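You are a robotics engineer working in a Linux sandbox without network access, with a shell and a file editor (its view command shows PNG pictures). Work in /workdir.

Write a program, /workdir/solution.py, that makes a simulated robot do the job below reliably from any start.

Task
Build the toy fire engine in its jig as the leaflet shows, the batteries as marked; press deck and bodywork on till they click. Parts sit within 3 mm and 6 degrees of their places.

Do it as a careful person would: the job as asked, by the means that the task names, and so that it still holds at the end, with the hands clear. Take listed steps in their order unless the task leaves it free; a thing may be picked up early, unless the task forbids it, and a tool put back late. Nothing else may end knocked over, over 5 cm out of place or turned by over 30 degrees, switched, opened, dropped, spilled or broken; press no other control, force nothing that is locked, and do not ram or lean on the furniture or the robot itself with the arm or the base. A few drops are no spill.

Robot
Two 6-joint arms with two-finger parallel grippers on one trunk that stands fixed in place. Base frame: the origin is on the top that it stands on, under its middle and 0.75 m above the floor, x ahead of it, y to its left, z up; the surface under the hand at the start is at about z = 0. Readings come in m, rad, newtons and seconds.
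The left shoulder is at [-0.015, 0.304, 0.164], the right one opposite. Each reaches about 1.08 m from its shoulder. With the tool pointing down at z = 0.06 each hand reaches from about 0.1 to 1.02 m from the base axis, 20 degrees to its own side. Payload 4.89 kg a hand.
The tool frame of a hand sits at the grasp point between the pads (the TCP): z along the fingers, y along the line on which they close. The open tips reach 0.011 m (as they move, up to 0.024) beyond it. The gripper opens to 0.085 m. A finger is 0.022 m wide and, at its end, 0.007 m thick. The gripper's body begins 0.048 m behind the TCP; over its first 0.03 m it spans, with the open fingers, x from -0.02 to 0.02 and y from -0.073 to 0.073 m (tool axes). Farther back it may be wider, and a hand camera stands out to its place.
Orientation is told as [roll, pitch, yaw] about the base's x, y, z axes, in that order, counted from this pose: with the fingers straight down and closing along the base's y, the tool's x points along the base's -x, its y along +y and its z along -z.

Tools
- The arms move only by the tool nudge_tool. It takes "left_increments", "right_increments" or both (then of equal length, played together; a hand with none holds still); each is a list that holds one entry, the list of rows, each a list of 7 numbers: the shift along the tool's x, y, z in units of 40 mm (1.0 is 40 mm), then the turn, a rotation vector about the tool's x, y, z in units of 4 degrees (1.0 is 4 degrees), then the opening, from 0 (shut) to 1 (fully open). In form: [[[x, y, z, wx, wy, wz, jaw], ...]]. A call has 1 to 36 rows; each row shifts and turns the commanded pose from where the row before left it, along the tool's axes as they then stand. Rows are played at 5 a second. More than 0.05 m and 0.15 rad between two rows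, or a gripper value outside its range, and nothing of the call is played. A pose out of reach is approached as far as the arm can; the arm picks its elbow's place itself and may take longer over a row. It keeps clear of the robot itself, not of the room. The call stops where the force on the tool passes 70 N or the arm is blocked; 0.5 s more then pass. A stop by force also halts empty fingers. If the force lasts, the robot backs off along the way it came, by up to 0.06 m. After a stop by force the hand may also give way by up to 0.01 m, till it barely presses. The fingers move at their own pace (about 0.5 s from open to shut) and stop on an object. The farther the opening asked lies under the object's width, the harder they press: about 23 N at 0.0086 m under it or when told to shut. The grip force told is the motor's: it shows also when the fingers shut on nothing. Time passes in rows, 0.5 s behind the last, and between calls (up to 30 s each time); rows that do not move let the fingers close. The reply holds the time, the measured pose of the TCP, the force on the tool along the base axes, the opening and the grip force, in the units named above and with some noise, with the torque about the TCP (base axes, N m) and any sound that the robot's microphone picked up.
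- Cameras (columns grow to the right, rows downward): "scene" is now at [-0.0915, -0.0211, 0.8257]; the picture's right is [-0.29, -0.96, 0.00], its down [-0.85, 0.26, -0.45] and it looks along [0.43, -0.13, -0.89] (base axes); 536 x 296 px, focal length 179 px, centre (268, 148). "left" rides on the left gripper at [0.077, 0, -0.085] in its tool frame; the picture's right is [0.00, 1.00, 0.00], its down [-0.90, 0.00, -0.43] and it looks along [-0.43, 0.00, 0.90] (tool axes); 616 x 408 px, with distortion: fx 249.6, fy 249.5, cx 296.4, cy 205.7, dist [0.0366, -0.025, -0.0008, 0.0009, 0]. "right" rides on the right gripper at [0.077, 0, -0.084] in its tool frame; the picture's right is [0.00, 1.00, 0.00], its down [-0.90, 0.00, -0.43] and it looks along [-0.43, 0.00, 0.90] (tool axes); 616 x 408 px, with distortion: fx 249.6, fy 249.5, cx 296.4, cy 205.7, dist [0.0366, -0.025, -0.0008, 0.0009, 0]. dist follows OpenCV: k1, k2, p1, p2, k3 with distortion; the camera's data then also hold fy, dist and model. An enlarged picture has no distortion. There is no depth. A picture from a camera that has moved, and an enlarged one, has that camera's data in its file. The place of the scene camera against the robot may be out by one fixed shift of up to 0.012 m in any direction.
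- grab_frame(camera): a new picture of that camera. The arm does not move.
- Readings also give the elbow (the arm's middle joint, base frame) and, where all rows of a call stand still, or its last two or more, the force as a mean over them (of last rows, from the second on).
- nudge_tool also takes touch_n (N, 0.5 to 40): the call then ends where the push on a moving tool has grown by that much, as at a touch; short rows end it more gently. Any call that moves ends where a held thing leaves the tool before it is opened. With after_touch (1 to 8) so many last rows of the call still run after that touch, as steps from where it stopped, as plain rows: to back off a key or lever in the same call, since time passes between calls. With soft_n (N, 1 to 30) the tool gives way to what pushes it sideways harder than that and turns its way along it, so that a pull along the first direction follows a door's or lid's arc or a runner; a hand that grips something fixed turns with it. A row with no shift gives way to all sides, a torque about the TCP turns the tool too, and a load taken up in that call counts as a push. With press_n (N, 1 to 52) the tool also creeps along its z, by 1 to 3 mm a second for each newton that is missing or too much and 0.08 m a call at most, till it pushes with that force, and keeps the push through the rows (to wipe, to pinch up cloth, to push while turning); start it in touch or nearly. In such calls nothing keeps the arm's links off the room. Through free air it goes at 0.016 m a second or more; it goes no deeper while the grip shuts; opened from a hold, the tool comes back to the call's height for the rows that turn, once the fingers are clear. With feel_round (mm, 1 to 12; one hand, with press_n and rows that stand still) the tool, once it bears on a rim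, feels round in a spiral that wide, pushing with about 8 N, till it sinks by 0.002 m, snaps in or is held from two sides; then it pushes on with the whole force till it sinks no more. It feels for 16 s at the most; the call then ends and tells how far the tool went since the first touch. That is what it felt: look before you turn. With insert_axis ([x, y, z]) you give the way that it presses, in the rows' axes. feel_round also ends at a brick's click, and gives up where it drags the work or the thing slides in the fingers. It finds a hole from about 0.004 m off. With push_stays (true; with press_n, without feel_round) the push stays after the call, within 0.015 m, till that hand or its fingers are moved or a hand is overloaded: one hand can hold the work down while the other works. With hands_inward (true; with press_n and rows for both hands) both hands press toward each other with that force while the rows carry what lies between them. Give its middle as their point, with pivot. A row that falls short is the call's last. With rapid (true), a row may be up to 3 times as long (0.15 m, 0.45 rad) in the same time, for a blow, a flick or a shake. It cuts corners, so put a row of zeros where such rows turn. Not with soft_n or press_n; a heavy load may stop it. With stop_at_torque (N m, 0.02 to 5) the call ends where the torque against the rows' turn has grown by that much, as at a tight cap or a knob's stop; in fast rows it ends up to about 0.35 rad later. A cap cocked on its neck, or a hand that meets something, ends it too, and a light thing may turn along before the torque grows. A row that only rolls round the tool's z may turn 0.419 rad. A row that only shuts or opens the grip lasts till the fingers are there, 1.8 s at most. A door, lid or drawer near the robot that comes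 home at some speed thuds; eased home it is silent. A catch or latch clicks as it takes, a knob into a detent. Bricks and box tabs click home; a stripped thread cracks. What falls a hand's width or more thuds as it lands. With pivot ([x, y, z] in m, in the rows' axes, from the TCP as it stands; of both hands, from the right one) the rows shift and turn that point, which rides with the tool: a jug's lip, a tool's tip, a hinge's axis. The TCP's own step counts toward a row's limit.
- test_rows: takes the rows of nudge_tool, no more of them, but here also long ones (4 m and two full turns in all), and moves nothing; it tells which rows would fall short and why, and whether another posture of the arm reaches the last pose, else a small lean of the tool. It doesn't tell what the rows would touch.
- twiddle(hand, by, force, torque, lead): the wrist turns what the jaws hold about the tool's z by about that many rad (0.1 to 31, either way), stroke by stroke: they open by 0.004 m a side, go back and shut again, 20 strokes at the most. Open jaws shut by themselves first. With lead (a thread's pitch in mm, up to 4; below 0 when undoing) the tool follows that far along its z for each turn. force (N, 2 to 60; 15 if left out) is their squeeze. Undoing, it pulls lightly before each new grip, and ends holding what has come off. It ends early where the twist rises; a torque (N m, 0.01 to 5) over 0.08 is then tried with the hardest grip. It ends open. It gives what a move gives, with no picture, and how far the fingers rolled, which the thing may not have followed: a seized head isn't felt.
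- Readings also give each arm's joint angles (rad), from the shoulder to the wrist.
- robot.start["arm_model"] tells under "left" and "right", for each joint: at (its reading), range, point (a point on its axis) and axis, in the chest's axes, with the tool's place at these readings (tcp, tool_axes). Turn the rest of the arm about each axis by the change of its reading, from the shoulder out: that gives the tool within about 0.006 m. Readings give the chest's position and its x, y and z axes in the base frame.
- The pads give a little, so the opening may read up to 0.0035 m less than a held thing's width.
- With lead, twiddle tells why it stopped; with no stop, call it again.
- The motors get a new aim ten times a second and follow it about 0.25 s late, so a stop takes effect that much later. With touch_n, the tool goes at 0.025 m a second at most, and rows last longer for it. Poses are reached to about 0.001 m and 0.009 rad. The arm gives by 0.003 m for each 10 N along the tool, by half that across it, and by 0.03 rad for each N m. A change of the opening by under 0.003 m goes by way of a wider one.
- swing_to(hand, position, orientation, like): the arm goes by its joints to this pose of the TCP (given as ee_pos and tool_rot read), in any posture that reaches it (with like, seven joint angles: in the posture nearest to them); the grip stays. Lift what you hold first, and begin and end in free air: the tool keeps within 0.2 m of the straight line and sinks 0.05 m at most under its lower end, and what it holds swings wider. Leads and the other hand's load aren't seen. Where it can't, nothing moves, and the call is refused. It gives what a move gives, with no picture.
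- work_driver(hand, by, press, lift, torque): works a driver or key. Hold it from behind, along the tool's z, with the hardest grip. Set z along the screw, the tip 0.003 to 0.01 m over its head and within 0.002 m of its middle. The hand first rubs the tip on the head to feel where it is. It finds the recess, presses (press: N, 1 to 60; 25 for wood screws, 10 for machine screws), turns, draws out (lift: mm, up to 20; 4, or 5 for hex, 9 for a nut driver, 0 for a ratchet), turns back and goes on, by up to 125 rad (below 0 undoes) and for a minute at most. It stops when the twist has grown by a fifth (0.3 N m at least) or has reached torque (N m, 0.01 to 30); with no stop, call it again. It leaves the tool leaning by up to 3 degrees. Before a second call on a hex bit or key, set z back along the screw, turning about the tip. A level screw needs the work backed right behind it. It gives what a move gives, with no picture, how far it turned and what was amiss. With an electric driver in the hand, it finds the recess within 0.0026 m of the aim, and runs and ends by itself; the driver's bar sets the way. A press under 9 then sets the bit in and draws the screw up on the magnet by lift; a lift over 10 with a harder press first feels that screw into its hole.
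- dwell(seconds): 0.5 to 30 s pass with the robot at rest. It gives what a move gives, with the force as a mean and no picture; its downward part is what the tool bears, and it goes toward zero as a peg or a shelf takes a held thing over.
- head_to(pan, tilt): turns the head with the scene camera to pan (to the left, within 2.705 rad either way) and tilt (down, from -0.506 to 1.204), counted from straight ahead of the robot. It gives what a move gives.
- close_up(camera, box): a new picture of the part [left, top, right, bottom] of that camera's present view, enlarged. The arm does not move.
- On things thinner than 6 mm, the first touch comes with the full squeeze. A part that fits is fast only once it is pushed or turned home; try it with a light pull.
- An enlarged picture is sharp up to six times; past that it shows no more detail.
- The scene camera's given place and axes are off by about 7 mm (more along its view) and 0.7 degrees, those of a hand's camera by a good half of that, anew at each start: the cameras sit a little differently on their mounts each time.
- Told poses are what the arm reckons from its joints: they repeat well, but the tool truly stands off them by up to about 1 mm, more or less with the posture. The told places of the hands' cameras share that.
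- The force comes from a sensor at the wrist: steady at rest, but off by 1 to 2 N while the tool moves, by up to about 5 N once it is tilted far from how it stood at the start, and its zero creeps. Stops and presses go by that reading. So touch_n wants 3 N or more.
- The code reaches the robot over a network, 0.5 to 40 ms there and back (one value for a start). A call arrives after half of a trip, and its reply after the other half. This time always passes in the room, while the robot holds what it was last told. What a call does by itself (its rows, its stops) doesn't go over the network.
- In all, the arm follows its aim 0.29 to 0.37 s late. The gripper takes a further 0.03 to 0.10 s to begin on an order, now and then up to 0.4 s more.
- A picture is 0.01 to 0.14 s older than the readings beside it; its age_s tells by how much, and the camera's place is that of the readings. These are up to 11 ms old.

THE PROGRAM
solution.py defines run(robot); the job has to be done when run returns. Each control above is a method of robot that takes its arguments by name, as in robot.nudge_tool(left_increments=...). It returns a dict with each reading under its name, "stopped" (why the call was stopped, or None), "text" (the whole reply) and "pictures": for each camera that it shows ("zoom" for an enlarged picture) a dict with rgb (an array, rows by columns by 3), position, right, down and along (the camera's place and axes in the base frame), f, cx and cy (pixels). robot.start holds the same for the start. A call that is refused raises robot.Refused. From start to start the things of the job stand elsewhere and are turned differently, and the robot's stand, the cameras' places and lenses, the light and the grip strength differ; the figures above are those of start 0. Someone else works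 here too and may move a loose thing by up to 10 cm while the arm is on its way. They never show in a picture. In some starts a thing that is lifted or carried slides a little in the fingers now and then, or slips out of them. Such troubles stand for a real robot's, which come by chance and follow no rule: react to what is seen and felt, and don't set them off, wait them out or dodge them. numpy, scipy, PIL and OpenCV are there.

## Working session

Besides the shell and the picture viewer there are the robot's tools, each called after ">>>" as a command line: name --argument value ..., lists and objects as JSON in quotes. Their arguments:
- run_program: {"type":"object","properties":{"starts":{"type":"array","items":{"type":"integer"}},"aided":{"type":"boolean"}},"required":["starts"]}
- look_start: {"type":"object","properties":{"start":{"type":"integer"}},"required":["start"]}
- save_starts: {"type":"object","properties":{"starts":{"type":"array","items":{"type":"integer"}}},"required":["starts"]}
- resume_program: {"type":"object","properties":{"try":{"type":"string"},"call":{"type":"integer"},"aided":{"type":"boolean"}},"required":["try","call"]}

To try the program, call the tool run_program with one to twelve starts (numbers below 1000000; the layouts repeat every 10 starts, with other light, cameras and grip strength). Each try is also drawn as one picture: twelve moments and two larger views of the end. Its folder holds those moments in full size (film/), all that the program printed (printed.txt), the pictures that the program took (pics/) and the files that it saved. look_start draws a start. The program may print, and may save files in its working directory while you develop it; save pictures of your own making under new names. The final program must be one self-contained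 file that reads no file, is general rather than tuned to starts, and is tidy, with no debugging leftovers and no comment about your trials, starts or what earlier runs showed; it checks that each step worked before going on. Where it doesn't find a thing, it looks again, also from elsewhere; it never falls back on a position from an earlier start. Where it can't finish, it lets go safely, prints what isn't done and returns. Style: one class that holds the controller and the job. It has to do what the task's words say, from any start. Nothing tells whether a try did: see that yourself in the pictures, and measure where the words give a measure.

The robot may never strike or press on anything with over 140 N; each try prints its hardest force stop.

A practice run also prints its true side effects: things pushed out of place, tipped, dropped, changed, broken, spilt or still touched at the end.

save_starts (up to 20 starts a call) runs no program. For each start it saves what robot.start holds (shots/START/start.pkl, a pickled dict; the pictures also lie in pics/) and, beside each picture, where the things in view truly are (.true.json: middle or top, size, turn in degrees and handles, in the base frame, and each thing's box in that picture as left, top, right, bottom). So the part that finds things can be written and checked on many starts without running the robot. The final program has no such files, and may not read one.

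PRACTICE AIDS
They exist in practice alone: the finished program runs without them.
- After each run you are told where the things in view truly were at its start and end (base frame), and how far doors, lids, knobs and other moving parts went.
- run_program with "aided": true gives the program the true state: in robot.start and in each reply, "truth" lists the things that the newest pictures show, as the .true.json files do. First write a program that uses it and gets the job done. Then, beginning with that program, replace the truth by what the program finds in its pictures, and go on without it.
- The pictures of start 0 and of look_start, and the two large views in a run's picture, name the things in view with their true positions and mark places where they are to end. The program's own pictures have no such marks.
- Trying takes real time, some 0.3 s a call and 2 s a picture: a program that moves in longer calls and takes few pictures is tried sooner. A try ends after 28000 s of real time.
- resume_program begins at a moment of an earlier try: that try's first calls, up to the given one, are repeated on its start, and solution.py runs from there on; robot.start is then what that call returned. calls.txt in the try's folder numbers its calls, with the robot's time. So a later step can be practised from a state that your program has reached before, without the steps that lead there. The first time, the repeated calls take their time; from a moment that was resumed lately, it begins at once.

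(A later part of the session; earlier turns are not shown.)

```bash
cd /workdir && cat src/e_arm.py
```

```text
# ---------------------------------------------------------------- the robot's build

SIDE = dict(left=1, right=-1)
DOWN = pose(turn=(0, PI, 0))
CAMERA = pose((.0767, 0, -.085), (0, -.445, 0)) @ flat(yaw=PI / 2)
JAW, RELEASE = 85, 5     # the full opening, and by how much more than its width a part is let go (mm)
PAD = 4                  # how far behind the fingertips a part is held (mm)
HOVER = 8 * MM           # how far above its guides a part is lined up
LIMB = .062              # the room that the arm's links need round their middle lines


def other(hand):
    return 'left' if hand == 'right' else 'right'


def base_of(hand):
    return np.array([.06, .42 * SIDE[hand], 0])


def fingertip(width):
    """How far (mm) the tips reach beyond the TCP at this opening (mm)."""
    return np.sqrt(57 ** 2 - (width / 2 - 5.5) ** 2) - 32.6


@lru_cache(None)
def gripper(width):
    """The hand in its tool frame, at an opening in whole mm."""
    tip, half = fingertip(width), width / 2

    def slab(x, *outline):
        return np.array([(s * x, y, z) for s in (1, -1) for y, z in outline], float)

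    finger = [block(-11, 11, half, half + 7.5, tip - 37.5, tip),
              slab(8, (half + 7, tip - 5), (half + 14.5, tip - 11), (half + 14.5, tip - 45), (half + 7, tip - 45)),
              slab(14, (half + 4, tip - 40), (half + 16, tip - 38), (half + 32, tip - 52), (half + 31, tip - 64),
                   (73, -80), (66, -95), (30, -85)),
              slab(20, (half + 1, tip - 47), (half + 8, tip - 41), (half + 14, tip - 48), (19, -84), (6, -80))]
    body = [block(-20, 20, -22, 22, -78, -52), lathe(0, 0, [(38, -145), (38, -90), (30, -62)], sides=12),
            lathe(0, 0, [(45, -300), (45, -145)], sides=12)]
    return shape((BLACK, [half for solid in finger for half in mirrored(solid, y=True)] + body),
                 (DARK, [block(38, 100, -25, 25, -125, -95)]))


def grips(width, tips, xs=(0,), ys=(0,), yaws=(0,), lean=50, cost=0.):
    """Ways to hold a part, the best first, as the tool's pose in its frame. The fingertips come down to the
    height tips (mm), and the hand may lean (degrees)."""
    def hold(x, y, yaw, tilt):
        z = tips + PAD * np.cos(tilt) + 11 * abs(np.sin(tilt))
        return flat(x * MM, y * MM, z * MM, yaw) @ pose(turn=(0, tilt, 0)) @ DOWN @ flat(z=(PAD - fingertip(width)) * MM)

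    return [Record(width=width, lean=abs(tilt), hold=hold(x, y, *np.radians([yaw + flip, tilt])),
                   cost=cost + .4 * rank + (tilt / 10) ** 2 * .35 + .4 * bool(tilt))
            for rank, x in enumerate(xs) for y in ys for yaw in yaws for flip in (0, 180)
            for tilt in range(-lean, lean + 1, 10)]


GRIPS = dict(
    chassis=grips(56, 1.5, xs=(8, 28, 46)), axle=grips(14, 34, ys=(36, -36), lean=0), battery=grips(14, 5.3, lean=10),
    gearbox=grips(25.6, 8, xs=(-5, -25, 8)), deck=grips(56, 3, xs=(5, 28, 50)), reel=grips(26, 1.5, yaws=(90,)),
    seat=grips(40, 1.5) + grips(22, 1.5, yaws=(90,), cost=1), tank=grips(56, 20, xs=(0, 25, -20)), cab=grips(56, 26),
    turntable=grips(38, 1.5, yaws=(0,)) + grips(38, 1.5, yaws=(45, 90, 135), cost=.4),
    lightbar=grips(14, 1.5, yaws=(90,)) + grips(44, 1.5, cost=.3), ladder=grips(26, 1.5, xs=(-40, -64, -15, 10)))


def column(radius, z0, z1, x=0, y=0):
    return lathe(x, y, [(radius, z0), (radius, z1)], sides=16)


MAST = shape((DARK, [column(54, 0, 100, -5), block(-70, 30, -40, 40, 100, 800)]))
MAST_AXIS = np.array([[(-.02, 0, 0)], [(-.02, 0, .8)]])
FOOT = shape((DARK, [column(76, 0, 25), column(63, 25, 230)]))
SHOULDER = shape((DARK, [column(62, 0, 210)]))
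UPPER_ARM, FOREARM = (shape((GREY, [column(radius, -radius, length + radius)]))
                      for radius, length in ((62, 425), (50, 392)))


def posture(hand, tools):
    """How the arm stands for each of these tool poses, with its elbow up."""
    top = base_of(hand) + (0, 0, .164)
    wrist = tools[:, :3, 3] - .242 * tools[:, :3, 2] - top
    radius = norm(wrist[:, :2], axis=1)
    heading = np.arctan2(wrist[:, 1], wrist[:, 0]) + SIDE[hand] * np.arcsin(np.minimum(.134 / radius, 1))
    ahead = np.column_stack([np.cos(heading), np.sin(heading), 0 * heading])
    across = np.cross((0, 0, 1), ahead)
    link = np.cross(tools[:, :3, 2], across)
    link /= norm(link, axis=1)[:, None]
    out, up = ((wrist - .1 * link) * ahead).sum(1), (wrist - .1 * link)[:, 2]
    span = np.hypot(out, up)
    lift = np.arctan2(up, out) + np.arccos(np.clip((.425 ** 2 - .392 ** 2 + span ** 2) / (.85 * span), -1, 1))
    elbow = top + .425 * (np.cos(lift)[:, None] * ahead + np.outer(np.sin(lift), (0, 0, 1)))
    inward = -.138 * SIDE[hand] * across
    return Record(heading=heading, radius=radius, span=span, lift=lift, top=top, inward=inward, elbow=elbow,
                  wrist=top + out[:, None] * ahead + np.outer(up, (0, 0, 1)),
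                  roll=np.arctan2(-(link * tools[:, :3, 1]).sum(1), -(link * tools[:, :3, 0]).sum(1)))


def to_segment(points, a, b):
    """Distances from the points (n x k x 3) to one segment for each n."""
    a, b = np.broadcast_arrays(a, b)
    way, points = (b - a)[:, None], points - a[:, None]
    along = np.clip((points * way).sum(-1) / (way * way).sum(-1), 0, 1)
    return norm(points - along[..., None] * way, axis=-1)


def arm_allows(hand, tools, width=None, load=None):
    """Whether the arm reaches all the poses and stays off the robot itself, with the hand so far open (mm) and
    with these points (tool frame) as its load."""
    tools = np.array(tools)
    arm = posture(hand, tools)
    if not ((arm.radius > .16) & (arm.span > .164) & (arm.span < .8) & (arm.lift < 3.1)
            & (np.abs(arm.roll) < 2.98) & (np.abs(arm.heading) < 2.9)).all():
        return False
    if width is None:
        return True
    shoulder, points = arm.top + arm.inward, gripper(round(width)).outline[::7]
    own, mast = [(base_of(hand)[None], arm.top), (arm.top, shoulder), (shoulder, arm.elbow + arm.inward)], MAST_AXIS
    tests = [(points, .09, own), (points, .1, [mast]), (CAMERA[None, :3, 3], .1, [(arm.elbow, arm.wrist)]),
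             *([] if load is None else [(load[::3], .074, own)])]
    return all(to_segment(swept(tools, points).reshape(len(tools), -1, 3), *link).min() > room
               for points, room, links in tests for link in links)


def limbs_clear(hand, tools, scene):
    """Whether the arm's links stay off the bench and the scene at all these tool poses."""
    tools = np.array(tools)
    arm = posture(hand, tools)
    chain = [arm.top + 1.15 * arm.inward, arm.elbow + arm.inward, arm.elbow, arm.wrist, arm.wrist + arm.inward,
             tools[:, :3, 3] - .242 * tools[:, :3, 2]]
    points = np.concatenate([np.linspace(a, b, 7).reshape(-1, 3) for a, b in zip(chain, chain[1:])])
    return points[:, 2].min() > LIMB and gap(points, scene, LIMB) >= LIMB


def laid_along(a, b):
    """A pose at a whose z axis points at b."""
    way = (b - a) / norm(b - a)
    axis = np.cross((0, 0, 1), way) + 1e-9
    return pose(a, axis / norm(axis) * np.arccos(way[2]))


def arm_scene(hand, tool, width):
    """The whole arm as a scene of (shape, pose)."""
    arm = posture(hand, tool[None])
    inward, elbow = arm.inward[0], arm.elbow[0]
    return [(FOOT, pose(base_of(hand))), (SHOULDER, laid_along(arm.top, arm.top + inward)),
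            (UPPER_ARM, laid_along(arm.top + inward, elbow + inward)), (FOREARM, laid_along(elbow, arm.wrist[0])),
            (gripper(round(width)), tool)]


def aside(hand, bearing):
    """A pose for the idle hand, high up and so far round its base to the outer side."""
    return pose(base_of(hand)) @ flat(yaw=bearing * SIDE[hand]) @ flat(.42, 0, .36) @ DOWN


def viewpoint(target, distance, yaw, slant=0., toward=0.):
    """The tool's pose whose camera looks at the target, its sight slanted from the vertical to the heading toward."""
    tilt = pose(turn=(slant * np.sin(toward), -slant * np.cos(toward), 0))
    return pose(target) @ tilt @ flat(z=distance, yaw=yaw + PI / 2) @ pose(turn=(PI, 0, 0)) @ inv(CAMERA)


# ---------------------------------------------------------------- paths (lists of tool poses, one for each row)

def line(a, b, step=.04, turn=.13):
    """The poses after a, up to b."""
    count = int(max(norm((b - a)[:3, 3]) / step, norm(turn_of(inv(a) @ b)) / turn)) + 1
    return [between(a, b, (k + 1) / count) for k in range(count)]


def raised(tool, height):
    return shifted(tool, (0, 0, height))


def swing(hand, a, b, radius):
    """From a to b, straight where that keeps the radius from the arm's base, and never rolling through its stop."""
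    base, arm = base_of(hand), posture(hand, np.array([a, b]))
    ends = np.array([a[:3, 3], b[:3, 3]]) - base
    bearing, far = np.arctan2(ends[:, 1], ends[:, 0]), norm(ends[:, :2], axis=1)
    yaw = arm.heading + arm.roll + wrap(np.array([yaw_of(a), yaw_of(b)]) - arm.heading - arm.roll)
    tilts = [flat(yaw=-turn) @ shifted(end, -end[:3, 3]) for turn, end in zip(yaw, (a, b))]
    u = np.linspace(0, 1, 400)
    arc = min(abs(bearing[1] - bearing[0]), 2.8) / PI
    chord = np.sinc(arc) / ((1 - u) * np.sinc((1 - u) * arc) / far[0] + u * np.sinc(u * arc) / far[1])
    angle = np.interp(u, (0, 1), bearing)
    xy = np.maximum(chord, radius)[:, None] * np.column_stack([np.cos(angle), np.sin(angle)])
    bend = turn_of(inv(tilts[0]) @ tilts[1])
    effort = np.maximum(np.hypot(norm(np.diff(xy, axis=0), axis=1), (ends[1, 2] - ends[0, 2]) / 399) / .044,
                        (abs(yaw[1] - yaw[0]) + norm(bend)) / 399 / .135)
    effort = np.concatenate([[0], np.cumsum(effort + 1e-9)])
    path = [flat(np.interp(v, u, xy[:, 0]) + base[0], np.interp(v, u, xy[:, 1]) + base[1],
                 np.interp(v, (0, 1), ends[:, 2]), np.interp(v, (0, 1), yaw)) @ tilts[0] @ pose(turn=bend * v)
            for v in np.interp(np.linspace(0, effort[-1], int(effort[-1]) + 2), effort, u)]
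    return (line(a, path[0], .03) if far[0] < radius else []) + path[1:] + (
        line(path[-1], b, .03) if far[1] < radius else [])


def swept(tools, points):
    tools = np.array(tools)
    return (points @ tools[:, :3, :3].transpose(0, 2, 1) + tools[:, None, :3, 3]).reshape(-1, 3)


def shaft_gap(tool, width, height, scene):
    """The room round the hand as it comes straight down to this pose from that height above it."""
    points = moved(tool, gripper(round(width)).outline)
    least = gap(points, scene, 6 * MM)
    return least and gap(swept([flat(z=z) for z in np.arange(0, height, .008) + .008], points), scene, least)


def route(hand, start, goal, points, scene):
    """A path up, over and down that keeps these points (tool frame) clear of the scene; None if there is none."""
    below = max(tool[2, 3] - moved(tool, points)[:, 2].min() for tool in (start, goal))
    for height in (.07, .1, .135, .2):
        a, b = (raised(tool, max(height + below - tool[2, 3], 0)) for tool in (start, goal))
        for radius in (0, .27, .33, .39):
            over = swing(hand, a, b, radius)
            checked = [*line(start, a, .03)[1:], *over, *line(b, goal, .03)]
            if not (arm_allows(hand, checked, points[::5]) and limbs_clear(hand, checked, scene)):
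                continue
            halves = [shifted(q, (p - q)[:3, 3] / 2) for p, q in zip([a, *over], over)]
            if gap(swept(over + halves, points), scene, 10 * MM) > 9 * MM:
                up, down = (line(p, q, .03) if norm(p - q) > 1e-4 else [] for p, q in ((start, a), (b, goal)))
                return up + up[-1:] + over + (over[-1:] + down if down else [])
    return None
```

```bash
cd /workdir && cat src/f_job.py
```

```text
def loose_part(kind, place):
    """A part that is not yet put on; barred lists the (hand, tool pose) with which it could not be taken."""
    return Record(kind=kind, pose=place, sure=False, barred=[])


def take_of(plan):
    """The tool's pose at which a plan grips its part."""
    return plan.part.pose @ plan.alike @ plan.hold


# ---------------------------------------------------------------- the controller and the job

class FireEngineBuilder:
    """Finds the jig and the parts with the hand cameras and puts the parts on in the leaflet's order."""

    def __init__(self, robot):
        self.robot, self.now = robot, robot.start
        self.aim = {hand: self.tool(hand) for hand in SIDE}     # the pose asked for
        self.jaw = {hand: JAW for hand in SIDE}     # the opening asked for (mm)
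        self.clicks = 0                             # how many the microphone has heard
        self.mount = {}                             # each calibrated camera's error on its mount
        self.active = None                          # the hand that is not parked
        self.jig = None
        self.built = {'jig': Record(kind='jig', pose=flat())}   # poses in the jig's frame
        self.loose = []                             # parts on the bench, poses in the base frame
        self.fixed = shape((GREY, [block(530, 800, -1500, 1500, 0, 270)]))
        self.bare = np.zeros(BENCH_CELLS, bool)
        self.plus_forward = {}                      # how the battery bays are marked
        self.step = STEPS[0]
        self.lens = robot.start.get('pictures')

    # ------------------------------------------------------------ moving

    def call(self, name, **arguments):
        reply = getattr(self.robot, name)(**arguments)
        if 'left_ee_pos' in reply:
            self.now = reply
        self.clicks += 'click' in reply['text']
        return reply

    def tool(self, hand):
        roll, pitch, yaw = self.now[hand + '_tool_rot']
        return flat(*self.now[hand + '_ee_pos'], yaw) @ pose(turn=(0, pitch, 0)) @ pose(turn=(roll, 0, 0)) @ DOWN

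    def width(self, hand):
        return self.now[hand + '_grip_width'] / MM

    def rows(self, hand, path):
        steps = [inv(a) @ b for a, b in zip([self.aim[hand], *path], path)]
        return [[*map(float, (*s[:3, 3] / .04, *turn_of(s) / np.radians(4))), self.jaw[hand] / JAW] for s in steps]

    def play(self, hand, path, still=0, **options):
        """Runs a path and then rests for so many rows; tells why it stopped short, or None."""
        rows, stopped = self.rows(hand, path + path[-1:] * still), None
        for first in range(0, len(rows), 36):
            stopped = stopped or self.call('nudge_tool', **{hand + '_increments': [rows[first:first + 36]]},
                                           **options)['stopped']
        astray = norm((self.tool(hand) - path[-1])[:3, 3]) > (2 if still else 8) * MM
        self.aim[hand] = between(path[-1], self.tool(hand),
                                 1 if stopped or astray or 'press_n' in options else .35 * bool(still))
        return stopped

    def move(self, hand, goal, step=.03, **options):
        return self.play(hand, line(self.aim[hand], goal, step), **options)

    def set_jaw(self, hand, width):
        self.jaw[hand] = float(np.clip(width, 0, JAW))
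        self.play(hand, [self.aim[hand]])

    def reaches(self, hand, path):
        """Asks the robot whether the arm can follow the path."""
        every = len(path) // 34 + 1
        try:
            reply = self.call('test_rows', **{hand + '_increments': [self.rows(hand, path[::-every][::-1])]})
        except self.robot.Refused:
            return True
        return not any('fall short' in key for key in reply)

    def travel(self, hand, goal, still=2):
        """Takes the empty hand to a pose in free air, the other one parked; tells whether it got there."""
        self.take_turn(hand)
        points = gripper(round(max(self.jaw[hand], self.width(hand)))).outline
        path = route(hand, self.aim[hand], goal, points, self.room(hand))
        return path is not None and self.reaches(hand, path) and not self.play(hand, path, still)

    def take_turn(self, hand):
        """Gets the other hand out of the way."""
        idle = other(hand)
        start, goal = self.aim[idle], self.parking(idle)
        if norm(start[:3, 3] - goal[:3, 3]) > .02:
            room = self.bench() + arm_scene(hand, self.tool(hand), JAW)
            high = raised(start, max(goal[2, 3] - start[2, 3], 0))
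            self.play(idle, route(idle, start, goal, gripper(JAW).outline, room)
                      or line(start, high) + swing(idle, high, goal, .33))
        self.active = hand

    def parking(self, hand):
        """Behind the bench, unless this step leaves the engine in the way of the shoulder as it turns."""
        if self.jig is None:
            return aside(hand, 1.2)
        engine = self.assembly() + [(SHAPES[self.step.kind], self.seat_of(self.step))]
        free = limbs_clear(hand, [aside(hand, bearing) for bearing in np.arange(.3, 2.4, .1)], engine)
        return aside(hand, 2.4 if free else .35)

    # ------------------------------------------------------------ what stands where

    def assembly(self, jig=None):
        jig = self.jig if jig is None else jig
        return [] if jig is None else [(SHAPES[part.kind], jig @ part.pose) for part in self.built.values()]

    def things(self, without=None):
        return self.assembly() + [(SHAPES[part.kind], part.pose) for part in self.loose if part is not without]

    def bench(self, without=None):
        return self.things(without) + [(self.fixed, flat()), (MAST, flat()),
                                       *[(FOOT, pose(base_of(hand))) for hand in SIDE]]

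    def room(self, hand, without=None):
        """All that this hand has to keep clear of."""
        return self.bench(without) + arm_scene(other(hand), self.parking(other(hand)), JAW)

    def zone(self):
        """The cells of the bench that belong to this job."""
        near = True if self.jig is None else np.abs(BENCH[..., 1] - self.jig[1, 3]) < .62
        return (BENCH[..., 0] < .64) & near

    def seat_of(self, step, jig=None):
        turn = PI * (step.kind == 'battery' and not self.plus_forward.get(step.name))
        return (self.jig if jig is None else jig) @ self.built[step.on].pose @ step.seat @ flat(yaw=turn)

    def at_turn(self, step):
        """A copy of the builder that sees the bench as it will be when this step comes."""
        later, index = copy(self), STEPS.index(step)
        later.built, later.step = dict(self.built), step
        for earlier in STEPS[:index]:
            later.built.setdefault(earlier.name, Record(kind=earlier.kind, pose=later.seat_of(earlier, flat())))
        later.loose = [part for part in self.loose if any(part.kind == rest.kind for rest in STEPS[index:])]
        return later

    # ------------------------------------------------------------ looking

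    def frame(self, hand):
        """A whole picture of the hand's camera, sorted by hues."""
        picture = self.call('grab_frame', camera=hand)['pictures'][hand]
        robot = [link for arm in SIDE for link in arm_scene(arm, self.tool(arm), self.width(arm))] + [(MAST, flat())]
        view = as_view(picture, self.mount.get(hand, flat()), robot)
        view.shares = hue_shares(view)
        return view

    def close_up(self, hand, points, border=15 * MM):
        """An enlarged picture of these points and what is round them."""
        whole = self.lens[hand]
        size, mount = np.array(whole['rgb'].shape[1::-1]), self.mount.get(hand, flat())
        lens = Record(camera=self.tool(hand) @ CAMERA @ mount, f=whole['f'], centre=(whole['cx'], whole['cy']))
        pixels = np.clip(project(lens, points), 0, size)
        margin = border * lens.f / norm(points.mean(0) - lens.camera[:3, 3])
        half = size / 2 * np.clip(((np.ptp(pixels, axis=0) + 2 * margin) / size).max(), 1 / 6, .98)
        middle = np.clip((pixels.min(0) + pixels.max(0)) / 2, half, size - half)
        picture = self.call('close_up', camera=hand, box=[*map(float, (*middle - half, *middle + half))])
        return as_view(picture['pictures']['zoom'], mount, [(gripper(round(self.width(hand))), self.tool(hand))])

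    def overlook(self, x, y, height=.47):
        """A picture from straight above a spot, by the hand at work if it can get there; [] if neither can."""
        hands = sorted(SIDE, key=lambda hand: abs(base_of(hand)[1] - y) - .5 * (hand == self.active))
        for hand, slant in itertools.product(hands, (0, .3)):
            toward = np.arctan2(y - base_of(hand)[1], x - base_of(hand)[0])
            goal = viewpoint((x, y, 0), height, 0, slant, toward)
            if arm_allows(hand, [goal]) and (self.jig is None or self.calibrate(hand)):
                self.jaw[hand] = JAW
                if self.travel(hand, goal):
                    return [self.frame(hand)]
        return []

    def identify(self, views, kind, count, lies=None):
        """Up to count things of a kind that these views show besides the known ones, as (quality, pose)."""
        body, known, zone, found = SHAPES[kind], self.things(), self.zone(), []
        hints = [(score * share_in_sight(view, body, place), place, view) for view in views
                 for lie in lies or LIES[kind][:1] for score, place in candidates(view, kind, lie, known, zone)]
        hints.sort(key=lambda hint: -hint[0])
        tried = []
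        for score, place, view in hints:
            if len(tried) < 2 + 3 * count and sum(norm(place[:2, 3] - xy) < .025 for xy in tried) < 2:
                tried.append(place[:2, 3])
                place, quality = recognise(view, kind, place, known)
                found.append((score + 2 * quality, quality, place))
        chosen = []
        for _, quality, place in sorted(found, key=lambda entry: -entry[0]):
            if quality > .3 and all(norm(place[:2, 3] - taken[:2, 3]) > .022 for _, taken in chosen):
                chosen.append((quality, place))
        return chosen[:count]

    def find_jig(self):
        for y in (-.3, .2, -.7, -.05, .5, -.5):
            for _, place in self.identify(self.overlook(.33, y), 'jig', 2):
                hand = min(SIDE, key=lambda hand: norm(base_of(hand) - place[:3, 3]))
                self.jig = place
                if self.calibrate(hand):
                    return True
                self.jig = None
        return False

    def calibrate(self, hand):
        """Finds the camera's error on its mount from the jig, seen from several sides; the first hand also fixes
        the jig's place and tells its front from its back."""
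        if hand in self.mount:
            return True
        body, middle, first = joined(self.assembly(flat())), self.jig[:3, 3], not self.mount
        toward, seen, lead = np.arctan2(*(middle - base_of(hand))[1::-1]), [], 0
        self.jaw[hand] = JAW
        for yaw, lean in ((0, 0), (0, .45), (1.45, 0), (-1.45, 0)):
            goals = [viewpoint(middle, distance, yaw, slant + lean, toward)
                     for distance, slant in ((.28, 0), (.3, -.25), (.3, .3), (.36, .55), (.45, .75), (.55, .85))]
            if not any(arm_allows(hand, [goal]) and self.travel(hand, goal, 3) for goal in goals):
                continue
            view = self.close_up(hand, moved(self.jig, body.corners), 25 * MM)
            fits = [fit([view], body, search(view, body, self.jig @ flat(yaw=turn), (.018, .018, 0, 0, 0, .04)),
                        (.01, .01, .01, .02, .02, .03), pixels=(2, 1, .5)) for turn in (0, PI)[:1 + first]]
            place, quality = fits[0]
            if quality > (.42 if first else .33) and abs(place[2, 3]) < 9 * MM:
                seen.append((view.told, inv(view.told) @ place))
                lead += quality - fits[-1][1]
                self.jig = flat(*place[:2, 3], 0, yaw_of(place)) if first else self.jig
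            elif first and not seen and lean:
                return False
        if len(seen) < 2:
            return False
        self.mount[hand], jig = solve_mount(seen, self.jig, .1 if first else .001)
        self.jig = jig @ flat(yaw=PI * (lead < 0)) if first else self.jig
        return True

    def survey(self, shift=0.):
        """Finds all parts that are still to be put on, and what else stands on the bench."""
        ys = self.jig[1, 3] + shift + np.linspace(-.48, .48, 5)
        ys = ys if self.active == 'right' else ys[::-1]
        views = [view for y in ys for view in self.overlook(.38 - abs(shift) / 2, y)]
        self.loose = []
        for kind in LOOKS:
            count = sum(step.kind == kind and step.name not in self.built for step in STEPS)
            if count:
                self.loose += [loose_part(kind, place) for _, place in self.identify(views, kind, count)]
        self.fixed, self.bare = fixtures(views, self.things(), self.zone())

    # ------------------------------------------------------------ planning

    def takes(self, part, lean):
        """The grips, leaning by so many degrees at most, with which an arm reaches the part as it lies."""
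        top, found = moved(part.pose, SHAPES[part.kind].corners)[:, 2].max(), []
        for hand, (alike, cost), grip in itertools.product(SIDE, ALIKE.get(part.kind, [(flat(), 0)]), GRIPS[part.kind]):
            take = part.pose @ alike @ grip.hold
            lowest = moved(take, gripper(round(grip.width)).corners)[:, 2].min()
            rise = max(.07, top + .025) - lowest
            if grip.lean <= lean and lowest > .7 * MM and arm_allows(hand, [take, raised(take, rise)]):
                cost += grip.cost + 1.5 * (hand != self.active) + 1.5 * (hand not in self.mount)
                cost += 3 * sum(hand == used and norm(take - tool) < .12 for used, tool in part.barred)
                found += [Record(part=part, hand=hand, alike=alike, hold=grip.hold, width=grip.width, rise=rise,
                                 opening=grip.width + spare, cost=cost + extra, room=None)
                          for spare, extra in ((16, 0), (7, .6))]
        return found

    def plan(self, takes, goal, entry):
        """The best of these grips for taking the part to the goal, or None."""
        ranked, best, dead_ends = [], None, []
        for plan in takes:
            put = goal @ plan.hold
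            tools = np.array([take_of(plan), put, raised(put, entry + .03)])
            if plan.room != 0 and arm_allows(plan.hand, tools):
                arm = posture(plan.hand, tools)
                ranked.append((plan.cost + .15 * abs(arm.roll[0] - arm.roll[1]) + .1 * np.abs(arm.roll[:2]).sum()
                               + 10 * max(arm.span.max() - .72, 0) + 20 * max(.19 - arm.span.min(), 0), plan))
        for cost, plan in sorted(ranked, key=lambda entry: entry[0]):
            if best and cost >= best.cost:
                break
            if any(plan.hand == dead.hand and plan.hold is dead.hold and plan.alike is dead.alike for dead in dead_ends):
                continue
            plan.room = self.pick_room(plan) if plan.room is None else plan.room
            cost += (6 * MM - plan.room) / (3 * MM)
            if plan.room and not (best and cost >= best.cost):
                if self.carry_path(plan, take_of(plan), goal, entry):
                    best = Record(**dict(vars(plan), cost=cost, goal=goal, entry=entry))
                else:
                    dead_ends.append(plan)
        return best

    def pick_room(self, plan):
        """The least room that the hand has while it comes down on the part and shuts; 0 where it is too little."""
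        take, room = take_of(plan), self.room(plan.hand, plan.part)
        tools = [take, raised(take, plan.rise)]
        if (not arm_allows(plan.hand, tools, gripper(round(plan.opening)).outline)
                or not limbs_clear(plan.hand, tools, room)
                or shaft_gap(take, plan.opening, .03, [(SHAPES[plan.part.kind], plan.part.pose)]) < 2 * MM):
            return 0
        least = min(shaft_gap(take, plan.opening, plan.rise, room), shaft_gap(take, plan.width, .03, room))
        return least if least > 1.2 * MM else 0

    def carry_path(self, plan, start, goal, entry):
        """The way of the held part from the tool's pose start to above the goal; None if it or the goal is tight."""
        put, room = goal @ plan.hold, self.room(plan.hand, plan.part)
        points = np.concatenate([gripper(round(plan.width)).outline,
                                 moved(inv(plan.hold), SHAPES[plan.part.kind].outline)])
        if (arm_allows(plan.hand, [start, put], points) and limbs_clear(plan.hand, [put], room)
                and shaft_gap(put, plan.width + RELEASE, entry + .03, room) > .4 * MM):
            return route(plan.hand, start, raised(put, entry + HOVER), points, room)
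        return None

    def direct_plan(self, part):
        """The best way of the part to its place in the present step, or None."""
        return self.plan(self.takes(part, 30), self.seat_of(self.step), self.step.entry)

    def free_spots(self, part):
        """Poses on bare mat with room all round for the part, those that suit the arm nearest to the jig first."""
        free = self.bare & self.zone() & (BENCH[..., 0] > .06) & (BENCH[..., 0] < .5)
        free = (free | footprint([(SHAPES[part.kind], part.pose)])) & ~footprint(self.bench(part))
        base = min(map(base_of, SIDE), key=lambda base: norm(base - self.jig[:3, 3]))
        body, spots = SHAPES[part.kind], []
        for yaw in np.arange(12) * PI / 6:
            outline = np.round(moved(flat(yaw=yaw), body.corners)[:, 1::-1] / CELL).astype(np.int32)
            half = np.abs(outline).max() + 10
            kernel = cv2.fillConvexPoly(np.zeros((2 * half + 1,) * 2, np.uint8), cv2.convexHull(outline + half), 1)
            kernel = cv2.dilate(kernel, cv2.getStructuringElement(cv2.MORPH_ELLIPSE, (19, 19)))
            taken = cv2.filter2D((~free).astype(np.float32), -1, kernel.astype(np.float32))
            for xy in BENCH[::8, ::8][taken[::8, ::8] < .5]:
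                spots.append((4 * max(abs(norm(xy - base[:2]) - .38) - .07, 0) + norm(xy - part.pose[:2, 3])
                              + .05 * abs(wrap(yaw - yaw_of(part.pose))), flat(*xy, 0, yaw)))
        return [spot for _, spot in sorted(spots, key=lambda entry: entry[0])]

    def relay_plan(self, part, step):
        """A way to set the part down on a spot from which it can go straight to its place in that step, or None."""
        takes = self.takes(part, 50)
        for plan in takes:
            plan.room = self.pick_room(plan)
        later, tried = self.at_turn(step), []
        later.loose = [rest for rest in later.loose if rest is not part]
        for spot in self.free_spots(part) if any(plan.room for plan in takes) else ():
            if len(tried) < 25 and all(norm(spot[:2, 3] - old[:2, 3]) > .07 or norm(spot - old) > 1.2 for old in tried):
                tried.append(spot)
                onward = later.direct_plan(loose_part(part.kind, spot))
                plan = onward and self.plan(takes, spot, 0)
                if plan:
                    return plan
        return None
```

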